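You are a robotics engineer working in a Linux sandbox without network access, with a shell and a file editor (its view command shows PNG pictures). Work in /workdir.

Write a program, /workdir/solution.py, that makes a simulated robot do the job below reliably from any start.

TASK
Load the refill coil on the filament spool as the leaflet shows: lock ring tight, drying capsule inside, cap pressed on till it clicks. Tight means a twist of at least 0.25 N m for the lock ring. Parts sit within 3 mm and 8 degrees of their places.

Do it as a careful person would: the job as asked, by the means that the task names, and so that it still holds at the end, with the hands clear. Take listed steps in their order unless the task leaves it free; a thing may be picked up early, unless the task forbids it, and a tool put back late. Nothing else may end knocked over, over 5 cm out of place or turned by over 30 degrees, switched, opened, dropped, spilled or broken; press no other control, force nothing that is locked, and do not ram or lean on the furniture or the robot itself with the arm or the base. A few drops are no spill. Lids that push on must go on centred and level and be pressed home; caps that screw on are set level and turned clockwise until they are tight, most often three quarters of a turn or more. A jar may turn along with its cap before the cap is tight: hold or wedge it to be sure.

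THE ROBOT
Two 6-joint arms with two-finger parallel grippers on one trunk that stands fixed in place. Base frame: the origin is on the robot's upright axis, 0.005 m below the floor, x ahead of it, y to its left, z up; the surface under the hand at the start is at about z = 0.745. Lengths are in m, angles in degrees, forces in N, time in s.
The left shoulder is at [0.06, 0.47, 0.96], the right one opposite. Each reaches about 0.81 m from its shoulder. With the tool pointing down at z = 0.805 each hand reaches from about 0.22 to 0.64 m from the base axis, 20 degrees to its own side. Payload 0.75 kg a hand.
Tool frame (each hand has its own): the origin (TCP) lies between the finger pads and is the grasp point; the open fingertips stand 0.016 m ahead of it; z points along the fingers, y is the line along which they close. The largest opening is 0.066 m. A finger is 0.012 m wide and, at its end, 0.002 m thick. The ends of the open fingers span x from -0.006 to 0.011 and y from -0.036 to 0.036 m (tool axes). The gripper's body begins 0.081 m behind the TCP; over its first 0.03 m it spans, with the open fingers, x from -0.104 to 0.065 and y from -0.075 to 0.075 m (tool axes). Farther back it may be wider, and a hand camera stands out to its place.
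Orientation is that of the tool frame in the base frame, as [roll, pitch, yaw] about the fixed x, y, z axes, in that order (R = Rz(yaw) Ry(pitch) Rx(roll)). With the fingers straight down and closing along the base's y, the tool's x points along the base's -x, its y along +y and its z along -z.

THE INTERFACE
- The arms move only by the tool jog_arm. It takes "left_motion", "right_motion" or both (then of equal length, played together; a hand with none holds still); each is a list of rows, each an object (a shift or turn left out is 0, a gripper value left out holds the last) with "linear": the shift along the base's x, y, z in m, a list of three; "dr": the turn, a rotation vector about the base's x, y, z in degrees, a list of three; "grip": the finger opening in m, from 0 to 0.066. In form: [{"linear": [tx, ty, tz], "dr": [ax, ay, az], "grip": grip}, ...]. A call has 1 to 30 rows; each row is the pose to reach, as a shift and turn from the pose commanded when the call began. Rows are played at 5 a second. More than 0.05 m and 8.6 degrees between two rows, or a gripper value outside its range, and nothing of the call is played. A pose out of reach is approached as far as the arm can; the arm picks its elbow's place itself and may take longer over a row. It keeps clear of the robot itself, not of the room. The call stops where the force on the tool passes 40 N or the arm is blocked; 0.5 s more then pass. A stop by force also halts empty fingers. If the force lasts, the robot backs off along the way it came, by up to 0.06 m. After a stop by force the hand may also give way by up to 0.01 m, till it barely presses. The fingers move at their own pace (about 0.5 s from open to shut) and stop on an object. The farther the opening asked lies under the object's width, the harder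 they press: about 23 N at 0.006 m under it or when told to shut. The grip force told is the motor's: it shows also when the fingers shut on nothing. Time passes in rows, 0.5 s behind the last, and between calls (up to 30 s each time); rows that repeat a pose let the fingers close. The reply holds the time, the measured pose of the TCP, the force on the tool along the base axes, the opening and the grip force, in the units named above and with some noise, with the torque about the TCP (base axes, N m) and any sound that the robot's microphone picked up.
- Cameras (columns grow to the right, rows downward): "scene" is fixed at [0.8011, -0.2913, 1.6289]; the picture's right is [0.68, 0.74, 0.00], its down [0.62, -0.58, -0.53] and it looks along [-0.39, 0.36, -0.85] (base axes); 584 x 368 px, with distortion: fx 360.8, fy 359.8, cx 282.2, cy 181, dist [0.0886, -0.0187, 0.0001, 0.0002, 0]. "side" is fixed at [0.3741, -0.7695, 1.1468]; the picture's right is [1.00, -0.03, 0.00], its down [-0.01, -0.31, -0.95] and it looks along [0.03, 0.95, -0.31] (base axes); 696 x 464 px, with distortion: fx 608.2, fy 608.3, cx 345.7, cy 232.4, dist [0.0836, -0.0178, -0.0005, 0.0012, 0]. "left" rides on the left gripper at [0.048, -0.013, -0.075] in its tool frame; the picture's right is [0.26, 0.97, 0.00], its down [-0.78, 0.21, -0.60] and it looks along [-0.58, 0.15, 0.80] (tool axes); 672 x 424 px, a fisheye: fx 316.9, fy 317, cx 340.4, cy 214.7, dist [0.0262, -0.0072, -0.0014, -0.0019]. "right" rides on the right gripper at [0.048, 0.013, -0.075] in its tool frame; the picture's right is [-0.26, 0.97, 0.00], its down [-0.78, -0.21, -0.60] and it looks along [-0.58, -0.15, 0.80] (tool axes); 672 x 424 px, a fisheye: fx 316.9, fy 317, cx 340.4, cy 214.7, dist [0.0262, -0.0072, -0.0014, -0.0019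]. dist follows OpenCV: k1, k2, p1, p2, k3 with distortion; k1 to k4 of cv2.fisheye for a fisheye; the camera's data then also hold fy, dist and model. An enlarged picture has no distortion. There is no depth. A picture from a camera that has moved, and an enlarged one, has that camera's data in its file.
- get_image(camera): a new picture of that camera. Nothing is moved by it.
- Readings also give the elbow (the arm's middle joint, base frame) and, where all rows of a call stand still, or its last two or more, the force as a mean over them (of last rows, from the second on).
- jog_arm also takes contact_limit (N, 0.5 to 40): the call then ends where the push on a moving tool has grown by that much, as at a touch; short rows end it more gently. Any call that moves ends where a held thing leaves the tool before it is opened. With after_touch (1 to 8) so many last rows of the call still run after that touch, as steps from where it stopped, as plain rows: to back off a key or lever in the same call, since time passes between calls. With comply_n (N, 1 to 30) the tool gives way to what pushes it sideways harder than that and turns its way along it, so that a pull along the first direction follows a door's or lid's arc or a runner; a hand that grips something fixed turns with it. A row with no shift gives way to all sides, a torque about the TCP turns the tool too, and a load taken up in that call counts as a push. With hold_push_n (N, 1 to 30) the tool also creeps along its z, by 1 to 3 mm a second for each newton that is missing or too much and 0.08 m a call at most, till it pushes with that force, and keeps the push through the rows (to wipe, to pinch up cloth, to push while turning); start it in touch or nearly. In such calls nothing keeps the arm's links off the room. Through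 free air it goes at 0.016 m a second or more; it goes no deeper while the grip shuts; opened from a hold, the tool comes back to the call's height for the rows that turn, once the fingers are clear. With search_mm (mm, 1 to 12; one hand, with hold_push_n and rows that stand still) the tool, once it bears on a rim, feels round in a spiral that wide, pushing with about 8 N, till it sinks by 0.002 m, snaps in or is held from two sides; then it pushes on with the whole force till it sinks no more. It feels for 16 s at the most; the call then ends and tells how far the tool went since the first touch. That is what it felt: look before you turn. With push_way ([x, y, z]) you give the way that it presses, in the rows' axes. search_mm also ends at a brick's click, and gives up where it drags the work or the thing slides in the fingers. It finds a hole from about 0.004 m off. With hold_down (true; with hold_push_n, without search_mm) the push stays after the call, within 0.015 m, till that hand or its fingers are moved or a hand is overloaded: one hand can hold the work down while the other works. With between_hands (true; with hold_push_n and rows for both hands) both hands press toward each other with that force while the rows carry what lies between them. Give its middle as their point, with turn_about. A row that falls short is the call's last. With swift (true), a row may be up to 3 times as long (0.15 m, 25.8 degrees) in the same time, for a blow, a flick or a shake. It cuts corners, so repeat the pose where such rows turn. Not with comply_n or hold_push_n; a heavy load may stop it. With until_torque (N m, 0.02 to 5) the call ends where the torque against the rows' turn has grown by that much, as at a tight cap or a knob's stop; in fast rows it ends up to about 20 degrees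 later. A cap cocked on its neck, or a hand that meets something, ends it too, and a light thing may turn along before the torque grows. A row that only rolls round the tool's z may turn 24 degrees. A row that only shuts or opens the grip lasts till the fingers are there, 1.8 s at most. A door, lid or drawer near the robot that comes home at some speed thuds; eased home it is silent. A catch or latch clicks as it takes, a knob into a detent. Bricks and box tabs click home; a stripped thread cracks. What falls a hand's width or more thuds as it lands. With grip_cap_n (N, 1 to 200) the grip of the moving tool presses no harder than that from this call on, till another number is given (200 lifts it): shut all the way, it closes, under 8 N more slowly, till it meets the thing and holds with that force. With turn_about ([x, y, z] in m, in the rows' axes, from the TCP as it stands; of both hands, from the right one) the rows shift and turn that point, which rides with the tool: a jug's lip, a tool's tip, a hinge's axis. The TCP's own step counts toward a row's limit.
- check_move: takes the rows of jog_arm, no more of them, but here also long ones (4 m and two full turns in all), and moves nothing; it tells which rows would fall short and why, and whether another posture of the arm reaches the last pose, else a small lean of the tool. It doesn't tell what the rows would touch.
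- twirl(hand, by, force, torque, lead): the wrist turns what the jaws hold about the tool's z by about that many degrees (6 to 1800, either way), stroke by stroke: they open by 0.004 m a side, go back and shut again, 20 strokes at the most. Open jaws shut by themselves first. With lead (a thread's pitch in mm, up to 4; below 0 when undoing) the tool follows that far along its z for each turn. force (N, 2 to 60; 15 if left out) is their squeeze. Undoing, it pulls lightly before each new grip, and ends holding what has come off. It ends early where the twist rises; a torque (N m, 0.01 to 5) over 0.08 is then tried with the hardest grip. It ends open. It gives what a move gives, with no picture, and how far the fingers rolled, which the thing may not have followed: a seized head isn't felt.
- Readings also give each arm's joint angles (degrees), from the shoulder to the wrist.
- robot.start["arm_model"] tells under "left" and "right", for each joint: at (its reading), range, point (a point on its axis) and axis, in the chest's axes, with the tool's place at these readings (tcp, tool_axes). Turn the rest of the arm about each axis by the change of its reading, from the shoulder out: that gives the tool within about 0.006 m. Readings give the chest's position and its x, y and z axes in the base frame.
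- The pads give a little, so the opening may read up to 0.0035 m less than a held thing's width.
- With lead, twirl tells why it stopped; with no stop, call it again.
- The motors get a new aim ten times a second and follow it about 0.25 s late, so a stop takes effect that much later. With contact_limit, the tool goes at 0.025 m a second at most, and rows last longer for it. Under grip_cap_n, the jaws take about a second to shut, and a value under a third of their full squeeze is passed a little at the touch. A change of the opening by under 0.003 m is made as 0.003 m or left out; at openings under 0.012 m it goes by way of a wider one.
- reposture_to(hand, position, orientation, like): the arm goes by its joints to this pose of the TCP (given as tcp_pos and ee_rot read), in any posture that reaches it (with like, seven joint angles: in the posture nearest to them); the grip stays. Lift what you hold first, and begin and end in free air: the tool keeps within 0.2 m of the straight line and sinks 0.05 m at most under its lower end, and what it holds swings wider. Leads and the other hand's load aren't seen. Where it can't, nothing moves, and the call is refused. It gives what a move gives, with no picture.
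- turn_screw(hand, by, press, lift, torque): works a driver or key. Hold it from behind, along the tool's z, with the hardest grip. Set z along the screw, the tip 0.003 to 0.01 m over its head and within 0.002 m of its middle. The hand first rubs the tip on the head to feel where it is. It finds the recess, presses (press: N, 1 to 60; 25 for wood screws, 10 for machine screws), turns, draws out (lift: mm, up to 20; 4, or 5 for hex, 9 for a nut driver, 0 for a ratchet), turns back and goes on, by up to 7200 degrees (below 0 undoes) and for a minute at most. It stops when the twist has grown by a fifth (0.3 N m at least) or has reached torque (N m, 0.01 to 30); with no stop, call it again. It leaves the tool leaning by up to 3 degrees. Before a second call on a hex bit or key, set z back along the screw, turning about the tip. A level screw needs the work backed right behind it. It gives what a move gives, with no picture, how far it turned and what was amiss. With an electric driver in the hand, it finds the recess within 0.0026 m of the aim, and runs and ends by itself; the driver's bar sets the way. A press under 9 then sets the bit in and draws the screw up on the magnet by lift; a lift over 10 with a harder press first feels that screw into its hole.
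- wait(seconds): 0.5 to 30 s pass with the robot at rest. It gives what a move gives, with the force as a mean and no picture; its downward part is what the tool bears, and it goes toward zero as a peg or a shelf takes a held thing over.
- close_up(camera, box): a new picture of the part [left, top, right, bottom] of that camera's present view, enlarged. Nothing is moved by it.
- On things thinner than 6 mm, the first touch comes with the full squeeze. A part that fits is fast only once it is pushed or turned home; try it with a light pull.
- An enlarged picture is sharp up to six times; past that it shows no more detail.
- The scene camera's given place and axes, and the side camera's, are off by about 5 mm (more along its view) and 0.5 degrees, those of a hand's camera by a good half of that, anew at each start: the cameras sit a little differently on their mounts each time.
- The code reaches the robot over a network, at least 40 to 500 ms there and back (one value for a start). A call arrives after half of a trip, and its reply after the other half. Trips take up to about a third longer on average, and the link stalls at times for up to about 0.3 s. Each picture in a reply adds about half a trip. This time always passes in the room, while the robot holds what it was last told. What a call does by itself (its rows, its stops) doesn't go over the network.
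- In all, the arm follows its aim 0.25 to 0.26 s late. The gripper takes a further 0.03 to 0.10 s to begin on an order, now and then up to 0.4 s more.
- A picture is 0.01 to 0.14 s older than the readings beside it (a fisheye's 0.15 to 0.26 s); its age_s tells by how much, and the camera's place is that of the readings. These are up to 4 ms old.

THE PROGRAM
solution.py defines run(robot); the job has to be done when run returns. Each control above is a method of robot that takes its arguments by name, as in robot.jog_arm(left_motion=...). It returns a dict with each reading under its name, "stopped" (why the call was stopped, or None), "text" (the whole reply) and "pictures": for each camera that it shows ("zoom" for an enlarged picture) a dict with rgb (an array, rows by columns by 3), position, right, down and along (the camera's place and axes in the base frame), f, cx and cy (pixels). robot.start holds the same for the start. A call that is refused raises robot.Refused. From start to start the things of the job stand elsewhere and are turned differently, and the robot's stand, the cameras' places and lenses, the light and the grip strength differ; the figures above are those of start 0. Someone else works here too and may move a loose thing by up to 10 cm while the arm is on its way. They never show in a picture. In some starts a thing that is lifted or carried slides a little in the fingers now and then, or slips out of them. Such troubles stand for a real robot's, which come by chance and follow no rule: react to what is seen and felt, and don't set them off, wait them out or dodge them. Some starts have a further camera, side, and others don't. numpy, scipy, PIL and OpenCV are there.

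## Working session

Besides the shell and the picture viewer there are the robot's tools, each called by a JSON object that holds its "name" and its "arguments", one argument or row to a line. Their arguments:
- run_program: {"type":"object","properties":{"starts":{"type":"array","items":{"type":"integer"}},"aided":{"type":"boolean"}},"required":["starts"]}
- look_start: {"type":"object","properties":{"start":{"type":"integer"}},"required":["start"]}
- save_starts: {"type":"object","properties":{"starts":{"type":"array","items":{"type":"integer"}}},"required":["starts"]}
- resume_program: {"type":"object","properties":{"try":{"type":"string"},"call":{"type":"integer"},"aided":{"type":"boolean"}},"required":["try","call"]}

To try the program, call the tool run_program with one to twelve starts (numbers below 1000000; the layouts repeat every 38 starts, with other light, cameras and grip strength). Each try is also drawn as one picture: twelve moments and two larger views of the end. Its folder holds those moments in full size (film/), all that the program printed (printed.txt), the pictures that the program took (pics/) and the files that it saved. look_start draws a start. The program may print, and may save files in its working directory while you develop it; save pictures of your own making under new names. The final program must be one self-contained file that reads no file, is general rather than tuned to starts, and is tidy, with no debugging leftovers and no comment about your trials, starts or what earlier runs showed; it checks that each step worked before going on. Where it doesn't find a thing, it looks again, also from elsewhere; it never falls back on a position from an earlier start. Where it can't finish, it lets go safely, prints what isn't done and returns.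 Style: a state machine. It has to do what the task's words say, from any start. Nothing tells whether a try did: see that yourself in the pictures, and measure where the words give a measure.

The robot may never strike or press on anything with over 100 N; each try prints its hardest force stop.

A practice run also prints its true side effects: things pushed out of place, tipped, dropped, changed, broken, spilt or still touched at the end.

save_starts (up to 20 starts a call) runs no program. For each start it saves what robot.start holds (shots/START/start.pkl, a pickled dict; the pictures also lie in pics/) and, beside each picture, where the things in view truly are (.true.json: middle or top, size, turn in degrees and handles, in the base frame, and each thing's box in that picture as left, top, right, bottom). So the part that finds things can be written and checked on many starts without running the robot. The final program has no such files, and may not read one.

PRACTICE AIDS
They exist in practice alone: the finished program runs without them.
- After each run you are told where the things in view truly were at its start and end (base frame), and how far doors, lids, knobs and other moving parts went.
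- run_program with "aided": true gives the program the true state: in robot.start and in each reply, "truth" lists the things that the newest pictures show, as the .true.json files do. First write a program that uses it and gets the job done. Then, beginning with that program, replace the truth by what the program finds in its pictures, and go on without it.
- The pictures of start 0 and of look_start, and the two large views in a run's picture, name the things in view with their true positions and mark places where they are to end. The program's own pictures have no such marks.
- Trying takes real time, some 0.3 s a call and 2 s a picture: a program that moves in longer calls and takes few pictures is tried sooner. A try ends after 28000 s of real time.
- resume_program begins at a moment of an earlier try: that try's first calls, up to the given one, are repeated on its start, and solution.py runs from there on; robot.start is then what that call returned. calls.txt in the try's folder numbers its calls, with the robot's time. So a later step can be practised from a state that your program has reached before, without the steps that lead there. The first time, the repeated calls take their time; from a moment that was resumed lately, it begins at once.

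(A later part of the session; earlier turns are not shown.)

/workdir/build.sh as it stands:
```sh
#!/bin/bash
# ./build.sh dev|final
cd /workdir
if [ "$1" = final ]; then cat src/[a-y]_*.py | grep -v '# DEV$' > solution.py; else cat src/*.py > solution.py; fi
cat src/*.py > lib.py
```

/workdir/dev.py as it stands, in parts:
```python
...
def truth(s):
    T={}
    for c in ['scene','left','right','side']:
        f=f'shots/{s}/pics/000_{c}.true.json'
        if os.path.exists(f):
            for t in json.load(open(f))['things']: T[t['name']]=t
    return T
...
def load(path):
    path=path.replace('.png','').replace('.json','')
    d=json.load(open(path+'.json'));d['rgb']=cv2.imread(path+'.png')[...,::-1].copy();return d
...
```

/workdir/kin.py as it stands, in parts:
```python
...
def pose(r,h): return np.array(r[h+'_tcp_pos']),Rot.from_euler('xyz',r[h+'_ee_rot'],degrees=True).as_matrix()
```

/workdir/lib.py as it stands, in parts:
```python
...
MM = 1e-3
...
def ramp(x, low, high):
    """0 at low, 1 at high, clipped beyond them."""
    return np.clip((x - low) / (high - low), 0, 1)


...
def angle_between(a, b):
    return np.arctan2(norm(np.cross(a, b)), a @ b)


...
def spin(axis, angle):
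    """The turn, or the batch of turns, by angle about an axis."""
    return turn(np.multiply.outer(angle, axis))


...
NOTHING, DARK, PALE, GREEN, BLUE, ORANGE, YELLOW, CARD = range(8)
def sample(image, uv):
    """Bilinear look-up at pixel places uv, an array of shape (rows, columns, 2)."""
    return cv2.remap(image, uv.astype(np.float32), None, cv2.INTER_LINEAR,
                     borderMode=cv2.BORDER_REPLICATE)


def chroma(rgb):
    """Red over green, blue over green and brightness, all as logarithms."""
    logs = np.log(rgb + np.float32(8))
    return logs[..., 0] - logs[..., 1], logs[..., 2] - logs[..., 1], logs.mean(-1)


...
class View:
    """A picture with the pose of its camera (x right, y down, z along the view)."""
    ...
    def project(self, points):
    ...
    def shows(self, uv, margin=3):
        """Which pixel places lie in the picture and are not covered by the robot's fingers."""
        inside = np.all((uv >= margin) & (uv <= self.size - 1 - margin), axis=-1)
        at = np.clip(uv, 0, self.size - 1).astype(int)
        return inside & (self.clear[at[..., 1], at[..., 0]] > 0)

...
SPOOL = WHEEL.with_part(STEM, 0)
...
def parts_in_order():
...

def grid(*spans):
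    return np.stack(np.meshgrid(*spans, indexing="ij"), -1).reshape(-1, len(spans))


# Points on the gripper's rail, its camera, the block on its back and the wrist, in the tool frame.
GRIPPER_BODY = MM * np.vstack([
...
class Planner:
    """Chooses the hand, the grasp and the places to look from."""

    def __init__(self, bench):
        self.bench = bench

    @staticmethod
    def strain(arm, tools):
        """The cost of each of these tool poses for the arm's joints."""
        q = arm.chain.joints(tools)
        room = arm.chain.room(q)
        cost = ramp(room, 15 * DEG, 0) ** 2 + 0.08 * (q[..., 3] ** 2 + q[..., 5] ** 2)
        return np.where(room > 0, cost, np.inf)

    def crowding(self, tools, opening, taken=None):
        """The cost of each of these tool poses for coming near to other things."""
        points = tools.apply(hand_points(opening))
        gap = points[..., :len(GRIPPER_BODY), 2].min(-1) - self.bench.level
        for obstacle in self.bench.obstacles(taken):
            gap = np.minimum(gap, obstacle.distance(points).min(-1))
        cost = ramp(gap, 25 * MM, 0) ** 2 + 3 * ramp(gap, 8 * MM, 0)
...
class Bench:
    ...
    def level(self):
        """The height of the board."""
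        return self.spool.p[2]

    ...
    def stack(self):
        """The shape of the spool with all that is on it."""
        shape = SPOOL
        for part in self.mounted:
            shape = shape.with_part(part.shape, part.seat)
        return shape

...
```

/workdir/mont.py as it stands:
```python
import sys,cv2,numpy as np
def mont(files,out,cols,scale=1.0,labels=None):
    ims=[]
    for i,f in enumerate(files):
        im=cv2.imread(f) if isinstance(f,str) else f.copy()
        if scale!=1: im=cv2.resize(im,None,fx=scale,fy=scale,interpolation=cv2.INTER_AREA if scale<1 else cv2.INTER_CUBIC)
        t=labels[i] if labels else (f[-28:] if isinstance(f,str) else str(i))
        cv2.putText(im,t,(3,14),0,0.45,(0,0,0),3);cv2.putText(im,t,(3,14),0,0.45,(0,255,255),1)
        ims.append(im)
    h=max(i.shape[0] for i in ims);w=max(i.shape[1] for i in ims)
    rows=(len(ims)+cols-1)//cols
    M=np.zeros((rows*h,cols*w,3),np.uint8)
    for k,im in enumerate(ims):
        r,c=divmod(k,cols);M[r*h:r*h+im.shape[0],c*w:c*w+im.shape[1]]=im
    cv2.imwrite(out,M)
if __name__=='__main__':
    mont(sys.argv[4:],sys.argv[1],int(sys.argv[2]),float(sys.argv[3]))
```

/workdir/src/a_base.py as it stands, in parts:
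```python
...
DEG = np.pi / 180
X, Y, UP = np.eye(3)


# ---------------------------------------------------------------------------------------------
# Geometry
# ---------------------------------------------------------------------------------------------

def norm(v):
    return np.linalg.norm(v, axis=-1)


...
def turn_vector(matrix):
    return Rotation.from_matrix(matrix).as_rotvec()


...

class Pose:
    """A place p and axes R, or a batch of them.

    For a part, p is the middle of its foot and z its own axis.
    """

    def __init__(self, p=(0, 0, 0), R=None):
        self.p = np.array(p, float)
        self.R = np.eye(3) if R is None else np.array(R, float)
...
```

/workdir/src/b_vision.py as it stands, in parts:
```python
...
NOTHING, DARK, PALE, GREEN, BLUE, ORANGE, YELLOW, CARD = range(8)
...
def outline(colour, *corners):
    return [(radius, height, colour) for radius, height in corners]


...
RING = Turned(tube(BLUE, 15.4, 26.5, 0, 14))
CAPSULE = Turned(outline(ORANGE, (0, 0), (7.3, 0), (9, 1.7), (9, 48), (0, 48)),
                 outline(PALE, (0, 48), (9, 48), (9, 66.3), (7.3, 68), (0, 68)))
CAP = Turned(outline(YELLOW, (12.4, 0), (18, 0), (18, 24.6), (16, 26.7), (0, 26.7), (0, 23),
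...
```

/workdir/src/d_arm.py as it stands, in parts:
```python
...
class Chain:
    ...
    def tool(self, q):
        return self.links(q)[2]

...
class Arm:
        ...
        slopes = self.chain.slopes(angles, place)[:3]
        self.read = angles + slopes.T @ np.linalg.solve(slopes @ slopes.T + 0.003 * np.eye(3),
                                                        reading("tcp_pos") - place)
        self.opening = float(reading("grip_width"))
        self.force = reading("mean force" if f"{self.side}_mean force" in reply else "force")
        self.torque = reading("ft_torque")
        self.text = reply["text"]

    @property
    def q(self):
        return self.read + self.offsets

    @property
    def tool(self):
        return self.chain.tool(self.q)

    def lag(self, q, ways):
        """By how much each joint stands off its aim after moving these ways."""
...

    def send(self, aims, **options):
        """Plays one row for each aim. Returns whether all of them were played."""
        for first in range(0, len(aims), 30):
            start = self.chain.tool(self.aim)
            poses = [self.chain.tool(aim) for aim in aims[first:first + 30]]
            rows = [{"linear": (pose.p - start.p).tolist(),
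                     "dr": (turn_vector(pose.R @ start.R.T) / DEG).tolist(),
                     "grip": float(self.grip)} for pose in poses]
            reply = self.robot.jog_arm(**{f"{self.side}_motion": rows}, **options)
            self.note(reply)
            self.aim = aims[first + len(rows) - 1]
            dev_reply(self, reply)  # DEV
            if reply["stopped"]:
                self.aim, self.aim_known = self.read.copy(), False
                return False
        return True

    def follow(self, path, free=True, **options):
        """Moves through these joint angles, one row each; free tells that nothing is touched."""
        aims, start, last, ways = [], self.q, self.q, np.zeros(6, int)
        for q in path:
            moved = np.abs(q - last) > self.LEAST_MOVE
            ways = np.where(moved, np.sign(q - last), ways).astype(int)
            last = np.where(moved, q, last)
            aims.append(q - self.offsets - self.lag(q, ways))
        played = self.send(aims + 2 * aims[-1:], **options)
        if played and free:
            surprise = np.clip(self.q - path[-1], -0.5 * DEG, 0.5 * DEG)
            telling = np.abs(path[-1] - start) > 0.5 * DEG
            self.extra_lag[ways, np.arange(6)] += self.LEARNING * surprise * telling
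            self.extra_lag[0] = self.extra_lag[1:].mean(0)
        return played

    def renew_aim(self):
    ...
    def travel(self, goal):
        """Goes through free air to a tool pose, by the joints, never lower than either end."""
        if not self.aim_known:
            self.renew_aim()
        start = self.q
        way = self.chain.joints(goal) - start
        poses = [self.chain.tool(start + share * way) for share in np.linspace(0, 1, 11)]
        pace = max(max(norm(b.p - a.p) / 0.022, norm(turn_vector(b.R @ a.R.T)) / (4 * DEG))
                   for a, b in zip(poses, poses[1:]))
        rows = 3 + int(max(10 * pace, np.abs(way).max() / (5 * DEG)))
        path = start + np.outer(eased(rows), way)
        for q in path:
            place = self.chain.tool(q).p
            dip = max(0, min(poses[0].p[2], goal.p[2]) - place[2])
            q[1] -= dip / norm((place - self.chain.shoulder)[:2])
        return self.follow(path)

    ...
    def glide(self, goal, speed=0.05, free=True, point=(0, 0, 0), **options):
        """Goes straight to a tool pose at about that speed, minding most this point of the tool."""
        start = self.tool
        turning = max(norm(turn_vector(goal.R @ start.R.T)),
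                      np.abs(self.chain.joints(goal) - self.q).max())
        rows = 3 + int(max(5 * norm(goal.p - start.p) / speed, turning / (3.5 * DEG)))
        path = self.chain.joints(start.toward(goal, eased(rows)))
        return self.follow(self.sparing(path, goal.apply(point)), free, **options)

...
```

View /workdir/tmp/m1.png

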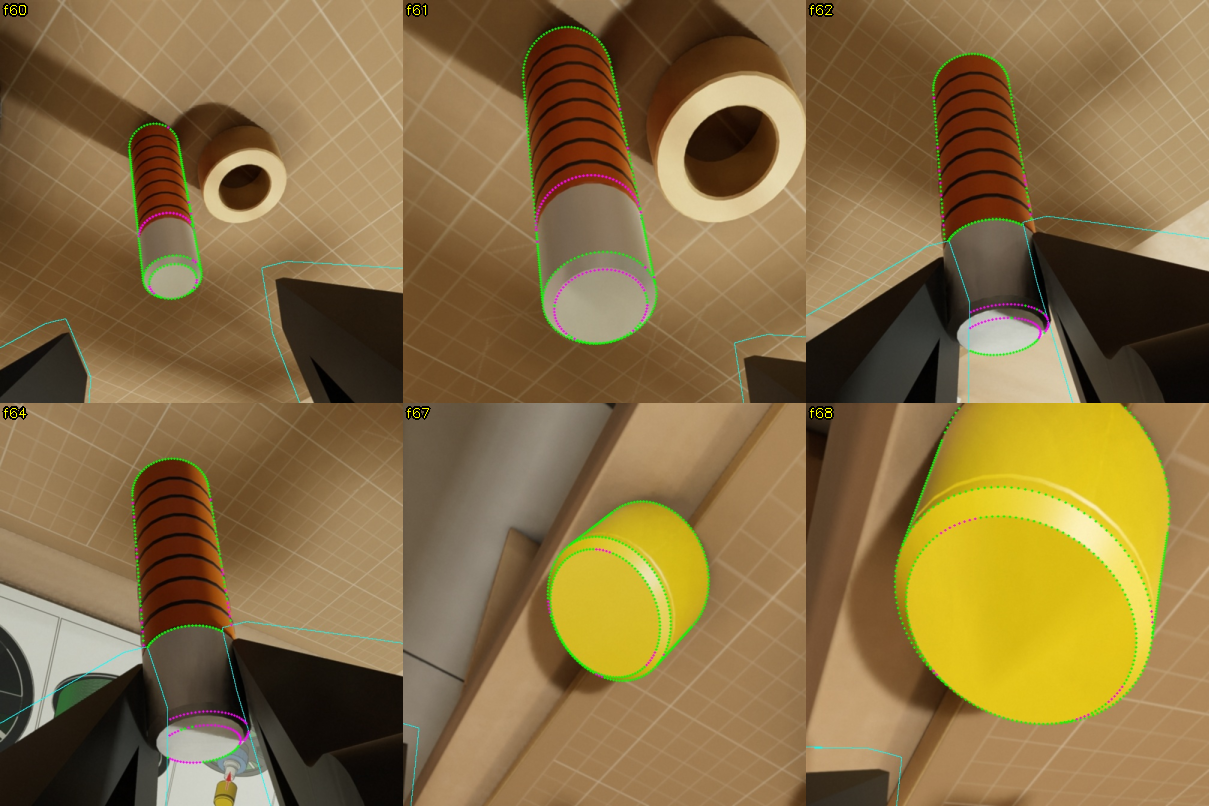

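```bash
cd /workdir && python3 - <<'EOF'
import re
def sub(path, old, new, count=1):
    s=open(path).read(); assert s.count(old)>=1, (path, old); open(path,'w').write(s.replace(old,new,count))
sub('src/b_vision.py','''(9, 1.7), (9, 48), (0, 48)),
                 outline(PALE, (0, 48), (9, 48),''','''(9, 1.7), (9, 50), (0, 50)),
                 outline(PALE, (0, 50), (9, 50),''')
sub('src/a_base.py','''X, Y, UP = np.eye(3)
''','''X, Y, UP = np.eye(3)
FLAT = X + Y


class Setback(Exception):
    """A step did not go as it should."""
''')
sub('src/a_base.py','''class Pose:''','''def grid(*spans):
    return np.stack(np.meshgrid(*spans, indexing="ij"), -1).reshape(-1, len(spans))


class Pose:''')
sub('src/a_base.py','''    @property
    def axis(self):''','''    @staticmethod
    def batch(poses):
        return Pose(np.concatenate([pose.p.reshape(-1, 3) for pose in poses]),
                    np.concatenate([pose.R.reshape(-1, 3, 3) for pose in poses]))

    @property
    def axis(self):''')
sub('src/d_arm.py','''    def send(self, aims, **options):
        """Plays one row for each aim. Returns whether all of them were played."""
        for first in range(0, len(aims), 30):
''','''    def paced(self, aims):
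        """The aims, with more of them put in where a step is too long for one row."""
        steps = [self.aim]
        for aim in aims:
            start, end = self.chain.tool(steps[-1]), self.chain.tool(aim)
            rows = 1 + int(max(norm(end.p - start.p) / 0.04,
                               norm(turn_vector(end.R @ start.R.T)) / (7 * DEG)))
            steps.extend(np.linspace(steps[-1], aim, rows + 1)[1:])
        return steps[1:]

    def send(self, aims, **options):
        """Plays the aims as rows."""
        aims = self.paced(aims)
        for first in range(0, len(aims), 30):
''')
sub('src/d_arm.py','''            if reply["stopped"]:
                self.aim, self.aim_known = self.read.copy(), False
                return False
        return True
''','''            if reply["stopped"] or "out of reach" in reply["text"]:
                self.aim, self.aim_known = self.read.copy(), False
                raise Setback(f"the {self.side} arm stopped: {reply['stopped'] or 'out of reach'}")
''')
sub('src/d_arm.py','''        played = self.send(aims + 2 * aims[-1:], **options)
        if played and free:
''','''        self.send(aims + 2 * aims[-1:], **options)
        if free:
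''')
sub('src/d_arm.py','''        return played
''','')
sub('src/d_arm.py','return self.follow(path)','self.follow(path)')
sub('src/d_arm.py','return self.follow(self.sparing','self.follow(self.sparing')
EOF
grep -h -i -E "sound|click|thud|hear" runs/*/log.txt | head; python3 - <<'EOF'
import pickle
L=pickle.load(open('/workdir/runs/014_start23/log.pkl','rb'));print(L[50][4]['text']);print(list(L[50][4]))
EOF
```

```text
time: 193.2
left_tcp_pos: [0.3511, 0.4688, 0.9769]
left_ee_rot: [-178.1, 12.8, -176.9]
left_force: [3.3, -0.1, -0.9]
left_mean force: [3.02, -0.05, 0.53]
left_ft_torque: [0.02, 0.02, 0.0]
left_grip_width: 0.0479
left_finger_force: 0.0
left_joint angles: [-0.7, -18.5, 0.0, 126.4, 1.6, 59.4, 1.5]
left_elbow: [0.021, 0.47, 1.2629]
right_tcp_pos: [0.4895, -0.0238, 0.8425]
right_ee_rot: [-174.3, 18.5, -121.5]
right_force: [-6.4, -7.2, 4.0]
right_mean force: [-4.64, -4.9, 3.43]
right_ft_torque: [0.0, 0.04, -0.03]
right_grip_width: 0.0491
right_finger_force: 33.1
right_joint angles: [46.7, 48.8, 0.0, 57.0, -2.3, 55.1, -9.9]
right_elbow: [0.2421, -0.2771, 1.1131]
right joints allow a turn about the tool's z of: [180.0, -160.0]
chest position: [-0.0003, -0.0001, 0.9598]
chest axes: [[1.0, 0.0, 0.0001], [0.0, 1.0, 0.0], [-0.0001, 0.0, 1.0]]
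['stopped', 'text', 'time', 'left_tcp_pos', 'left_ee_rot', 'left_force', 'left_mean force', 'left_ft_torque', 'left_grip_width', 'left_finger_force', 'left_joint angles', 'left_elbow', 'right_tcp_pos', 'right_ee_rot', 'right_force', 'right_mean force', 'right_ft_torque', 'right_grip_width', 'right_finger_force', 'right_joint angles', 'right_elbow', "right joints allow a turn about the tool's z of", 'chest position', 'chest axes', 'truth']
```

```bash
cd /workdir && cat > src/c_search.py <<'EOF'


# ---------------------------------------------------------------------------------------------
# Finding things
# ---------------------------------------------------------------------------------------------

MAP_CELL = 2.5 * MM
MAP = np.stack(np.meshgrid(np.arange(0.12, 0.85, MAP_CELL), np.arange(-0.7, 0.7, MAP_CELL), [0],
                           indexing="ij"), -1)[:, :, 0]


def likeness(rgb, colour):
    """How much each pixel looks like this colour, from 0 to 1."""
    red, blue, light = chroma(rgb)
    if colour == GREEN:
        return ramp(red, -0.05, -0.25) * ramp(blue, 0, -0.2)
    if colour == BLUE:
        return ramp(blue - red, 0.25, 0.6) * ramp(blue, 0.1, 0.3)
    if colour == YELLOW:
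        return ramp(-blue - 2 * red, 0.1, 0.5) * ramp(red, -0.2, -0.05)
    if colour == ORANGE:
        return ramp(red, 0.35, 0.6) * ramp(blue, -0.1, -0.4)
    around = cv2.GaussianBlur(light, (0, 0), 0.06 * len(light))
    return ramp(light - around, 0.05, -0.3) * ramp(np.hypot(red, blue), 0.6, 0.3)


def likely_places(views, shape, colour, level):
    """The places on a level where the views show a patch like this thing, the best first."""
    total, count = 0, 0
    for view in views:
        uv = view.project(MAP + UP * (level + min(shape.pivot[2], 20 * MM) * (colour != DARK)))
        shown = view.shows(uv)
        total, count = total + shown * sample(likeness(view.rgb, colour), uv), count + shown
    size = shape.radius / MAP_CELL
    off = norm(grid(range(-40, 41), range(-40, 41))).reshape(81, 81)
    inside = (off < size) & ((colour != DARK) | (np.abs(off / size - 0.7) > 0.15))
    outside = np.abs(off - max(size + 6, 18)) < 3
    score = cv2.filter2D(total / np.maximum(count, 1), -1,
                         inside / inside.sum() - outside / outside.sum())
    peaks = (score > 0.12) & (score == ndimage.maximum_filter(score, int(size) + 15))
    return MAP[peaks][np.argsort(-score[peaks])] + UP * level


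def resting(shape, place, lean=0, heading=0):
    """The pose of a shape that rests on a place with its axis leaning that way."""
    R = spin(UP, heading) @ spin(Y, lean)
    rise = abs(np.cos(lean)) * shape.pivot[2] + np.sin(lean) * shape.radius
    return Pose(place + rise * UP - R @ shape.pivot, R)


def squared(pose):
    """The same pose of a body of revolution, with its y axis level."""
    axis = pose.axis
    return Pose(pose.p, spin(UP, np.arctan2(axis[1], axis[0])) @ spin(Y, angle_between(axis, UP)))
EOF
printf '\n\n' > /tmp/nl; python3 - <<'EOF'
import re,glob
for f in sorted(glob.glob('/workdir/src/*.py')):
    s=open(f).read().strip('\n')+'\n'
    if not f.endswith('a_base.py'): s='\n\n'+s
    open(f,'w').write(s)
s=open('/workdir/src/e_plan.py').read()
s=s.replace('''def grid(*spans):
    return np.stack(np.meshgrid(*spans, indexing="ij"), -1).reshape(-1, len(spans))


''','');open('/workdir/src/e_plan.py','w').write(s)
EOF
./build.sh dev; cat > t_search.py <<'EOF'
from lib import *
from dev import *
import time
items=[('spool half',SPOOL,DARK)]+[(p.name,p.shape,p.colour) for p in parts_in_order()]
for s in range(28):
    T=truth(s);v=View(start(s)['pictures']['scene']);out=[];t0=time.time()
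    for n,sh,c in items:
        P=likely_places([v],sh,c,0.75)
        if n not in T: out.append('--');continue
        d=norm((P-T[n]['centre'])[:,:2]) if len(P) else np.array([1.])
        k=d.argmin();out.append('%s %d/%d %2.0f'%(n.split()[-1],k,len(P),d[k]/MM) if d[k]<.04 else '%s MISS/%d'%(n.split()[-1],len(P)))
    print(s,' | '.join(out),'%.1fs'%(time.time()-t0))
EOF
python3 t_search.py
```

```text
0 half 1/17  8 | coil 0/7 15 | flange 0/17  8 | ring 0/2  7 | capsule 0/2  7 | cap 0/9  7 0.2s
1 half 1/16  4 | coil 0/2  5 | flange 0/16  9 | ring 0/1  4 | capsule 0/3 10 | cap 0/12  6 0.2s
2 half 0/21  2 | coil 0/2 19 | flange 2/21  2 | ring 0/3  1 | capsule 0/2  5 | cap 0/5  8 0.2s
3 half 1/18  3 | coil 0/1  2 | flange 0/18  7 | ring 0/1  6 | capsule 0/3 19 | cap 0/13  4 0.2s
4 half 6/23  4 | coil 0/3  6 | flange 0/23  4 | ring 0/2  0 | capsule 0/2  1 | cap 0/7  2 0.2s
5 half 0/18  9 | coil 0/1  7 | flange 1/18 17 | ring 0/1  9 | capsule 1/2 13 | cap 0/15  8 0.2s
6 half 1/13  2 | coil 0/3  3 | flange 0/13  8 | ring 0/2  2 | capsule 0/9 11 | cap 0/7  4 0.2s
7 half 1/17 14 | coil 0/2  4 | flange 0/17 10 | ring 0/3 16 | capsule 0/2 29 | cap 0/13 18 0.2s
8 half 0/16  7 | coil 0/2  8 | flange 1/16 11 | ring 0/2  9 | capsule 0/2  4 | cap 0/7  8 0.2s
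9 half 1/18  6 | coil 0/3 22 | flange 0/18 19 | ring 0/1  8 | capsule 0/4  4 | cap 0/13  7 0.2s
10 half 1/17 19 | coil 0/3  4 | flange 0/17 18 | ring 0/2 21 | capsule 0/2 19 | cap 0/10 22 0.2s
11 half 0/15  6 | coil 0/2 28 | flange 1/15 10 | ring 0/1  4 | capsule 0/3 19 | cap 0/10  6 0.2s
12 half 0/22 12 | coil 0/2  4 | flange 1/22  5 | ring 0/1  9 | capsule 0/1 26 | cap 0/13 13 0.2s
13 half 1/14  7 | coil 0/1  4 | flange 0/14  3 | ring 0/1  7 | capsule 0/3 11 | cap 0/10  3 0.2s
14 half 0/21 13 | coil 0/2  7 | flange 4/21  9 | ring 0/2 13 | capsule 0/1 21 | cap 0/8 10 0.2s
15 half MISS/19 | coil 0/4  7 | flange MISS/19 | ring 0/3 14 | capsule 0/4 12 | cap 0/13 12 0.2s
16 half 1/25 16 | coil 0/2 24 | flange 0/25 21 | ring 0/1 16 | capsule 0/6 22 | cap 0/13  5 0.2s
17 half 1/14 16 | coil 0/1 12 | flange 0/14 13 | ring 0/1 19 | capsule 0/3 23 | cap 0/5 19 0.2s
18 half 0/19 22 | coil 0/2 33 | flange 1/19 37 | ring 0/1 20 | capsule 0/5 10 | cap 0/12 29 0.2s
19 half 1/14 18 | coil 0/1 23 | flange 0/14 11 | ring 0/2 20 | capsule 0/2 30 | cap 0/6 11 0.2s
20 half 5/20  6 | coil 0/3 33 | flange 0/20 10 | ring 0/2  4 | capsule 0/2 11 | cap 0/13 10 0.2s
21 half 1/21 14 | coil 0/4  6 | flange 3/21 28 | ring 0/1 13 | capsule 0/2 19 | cap 0/19 12 0.2s
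22 half 1/16  5 | coil 0/2  5 | flange 0/16  7 | ring 0/1  4 | capsule 0/3  5 | cap 0/4  6 0.2s
23 half 1/14 10 | coil 0/2  3 | flange 0/14  8 | ring 0/1 13 | capsule 0/4 24 | cap 0/8 24 0.2s
24 half 1/12  3 | coil 0/2 10 | flange 0/12 12 | ring 0/2  3 | capsule 0/4  3 | cap 0/9  9 0.2s
25 half 1/14 11 | coil 0/3  2 | flange 0/14 19 | ring 0/1 10 | capsule 0/5  6 | cap 0/8 13 0.2s
26 half 2/16 14 | coil MISS/3 | flange 0/16 12 | ring 0/4 12 | capsule 0/2 12 | cap 0/9 10 0.2s
27 half 2/19 15 | coil 0/3 25 | flange 1/19 15 | ring 0/1 13 | capsule 0/2 13 | cap 0/13 17 0.2s
```

```bash
cd /workdir && cat > t_s2.py <<'EOF'
from lib import *
from dev import *
rows=[]
for s in (15,4,20,26):
    v=View(start(s)['pictures']['scene'])
    rows.append(np.hstack([v.rgb[...,::-1],np.dstack([likeness(v.rgb,DARK),likeness(v.rgb,GREEN),likeness(v.rgb,DARK)])*255]))
cv2.imwrite('tmp/m1.png',cv2.resize(np.vstack(rows).astype(np.uint8),None,fx=.8,fy=.8))
EOF
python3 t_s2.py
```

```text
(no output)
```

View /workdir/tmp/m1.png

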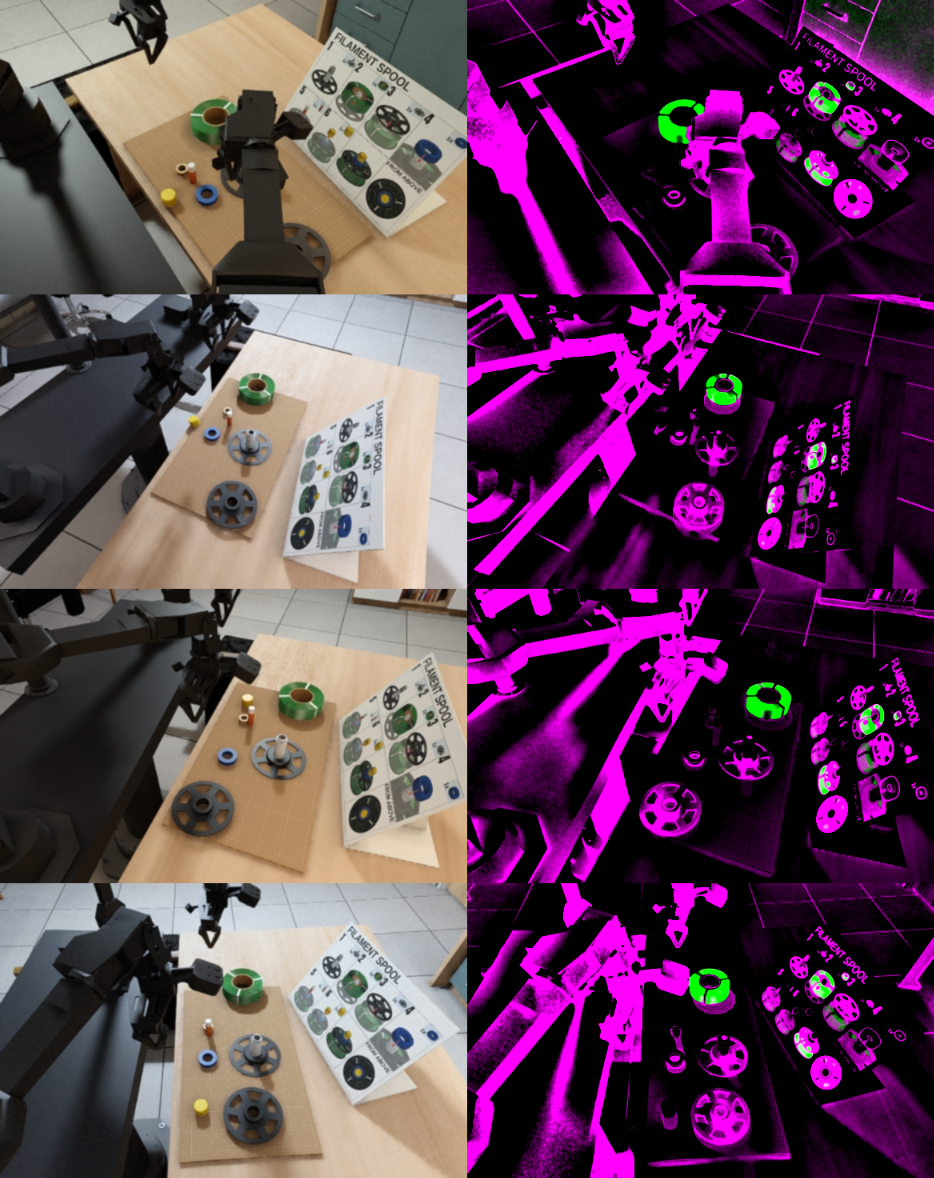

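```bash
cd /workdir && cat > sub.py <<'EOF'
def sub(path, old, new, count=1):
    s=open(path).read(); assert s.count(old)>=1, (path, old); open(path,'w').write(s.replace(old,new,count))
def between(path, start, end, new):
    s=open(path).read(); i=s.index(start); j=s.index(end,i) if end else len(s); open(path,'w').write(s[:i]+new+s[j:])
EOF
python3 - <<'EOF'
from sub import *
sub('src/c_search.py','''    around = cv2.GaussianBlur(light, (0, 0), 0.06 * len(light))
    return ramp(light - around, 0.05, -0.3) * ramp(np.hypot(red, blue), 0.6, 0.3)
''','''    return ramp(np.hypot(red, blue), 0.33, 0.13)
''')
sub('src/c_search.py','red, blue, light = chroma(rgb)','red, blue, _ = chroma(rgb)')
between('src/c_search.py','    size = shape.radius / MAP_CELL','    return MAP[peaks]','''    off = norm(grid(range(-40, 41), range(-40, 41))).reshape(81, 81) * MAP_CELL
    inside = (shape.section == colour).any(0).take((off / shape.CELL).astype(int), mode="clip")
    outside = np.abs(off - max(shape.radius + 15 * MM, 45 * MM)) < 8 * MM
    score = cv2.filter2D(total / np.maximum(count, 1), -1,
                         inside / inside.sum() - outside / outside.sum())
    peaks = (score > 0.12) & (score == ndimage.maximum_filter(score, 31))
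''')
EOF
./build.sh dev; python3 t_search.py
```

```text
0 half 0/24 12 | coil 0/6 18 | flange 1/24 12 | ring 0/2  7 | capsule 0/2  7 | cap 0/8  7 0.2s
1 half 0/24  5 | coil 0/7  9 | flange 1/24 14 | ring 0/1  4 | capsule 0/3 10 | cap 0/12  6 0.2s
2 half 4/21  7 | coil 0/7 17 | flange 0/21 15 | ring 0/3  1 | capsule 0/2  5 | cap 0/5  8 0.2s
3 half 1/26  3 | coil 0/6  6 | flange 0/26  4 | ring 0/1  6 | capsule 0/3 19 | cap 0/11  4 0.2s
4 half 1/23  7 | coil 0/5 13 | flange 0/23 11 | ring 0/3  0 | capsule 0/2  1 | cap 0/7  2 0.2s
5 half 0/28  8 | coil 0/7  7 | flange 1/28 17 | ring 0/1  9 | capsule 1/2 13 | cap 0/15  8 0.2s
6 half 0/19  3 | coil 0/4  4 | flange 1/20 10 | ring 0/2  2 | capsule 0/6 11 | cap 0/7  4 0.2s
7 half 0/27  9 | coil 0/6  4 | flange 1/27  8 | ring 0/2 16 | capsule 0/2 29 | cap 0/13 18 0.2s
8 half 0/20  5 | coil 0/6 11 | flange 1/20 14 | ring 0/2  7 | capsule 0/2  4 | cap 0/7  8 0.2s
9 half 0/25  9 | coil 0/7 25 | flange 1/25 25 | ring 0/1  5 | capsule 0/3  4 | cap 0/12  7 0.2s
10 half 0/21 17 | coil 0/6  8 | flange 1/20 10 | ring 0/2 21 | capsule 0/2 19 | cap 0/10 22 0.2s
11 half 1/17 11 | coil 0/7 28 | flange 0/17 13 | ring 0/1  4 | capsule 0/3 19 | cap 0/9  6 0.2s
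12 half 0/23 10 | coil 0/7  9 | flange 1/23  7 | ring 0/1  9 | capsule 0/1 26 | cap 0/13 13 0.2s
13 half 1/23  4 | coil 0/6  6 | flange 0/23  2 | ring 0/2  7 | capsule 0/3 11 | cap 0/10  3 0.2s
14 half 0/20  6 | coil 0/6 10 | flange 1/20  4 | ring 0/2 13 | capsule 0/1 21 | cap 0/8 10 0.2s
15 half 0/23 15 | coil 0/8  3 | flange 4/23  8 | ring 0/2 14 | capsule 0/4 12 | cap 0/12 12 0.2s
16 half 1/30 26 | coil MISS/4 | flange 0/30 28 | ring 0/1 13 | capsule 0/5 22 | cap 0/12  5 0.2s
17 half 1/13 15 | coil 0/5  9 | flange 0/13 13 | ring 0/1 19 | capsule 0/3 23 | cap 0/4 24 0.2s
18 half 0/29 25 | coil 0/6 36 | flange 8/28 38 | ring 0/1 20 | capsule 0/5 10 | cap 0/11 29 0.2s
19 half 1/20 15 | coil 0/3 16 | flange 0/20  8 | ring 0/2 20 | capsule 0/2 30 | cap 0/6 11 0.2s
20 half 0/22 10 | coil 0/6 27 | flange 1/22 13 | ring 0/3  4 | capsule 0/2  9 | cap 0/10 10 0.2s
21 half 0/24  9 | coil 0/10  6 | flange 1/24 12 | ring 0/2 15 | capsule 0/2 19 | cap 0/19 12 0.2s
22 half 1/26  4 | coil 0/5  3 | flange 0/26  3 | ring 0/1  4 | capsule 0/3  5 | cap 0/4  6 0.2s
23 half 1/20  7 | coil 0/5  0 | flange 0/20  5 | ring 0/1 13 | capsule 0/4 24 | cap 0/8 19 0.2s
24 half 1/18 11 | coil 0/5 15 | flange 0/18 22 | ring 0/2  3 | capsule 0/3  3 | cap 0/9  9 0.2s
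25 half 1/21 13 | coil 0/4 23 | flange 0/21 23 | ring 0/1 10 | capsule 0/4  6 | cap 0/8 13 0.2s
26 half 1/22  6 | coil 0/7 14 | flange 0/22  7 | ring 0/3 12 | capsule 0/2 12 | cap 0/8 10 0.2s
27 half 1/23 15 | coil 0/5 38 | flange 0/23 16 | ring 0/1 13 | capsule 0/2 13 | cap 0/11 17 0.2s
```

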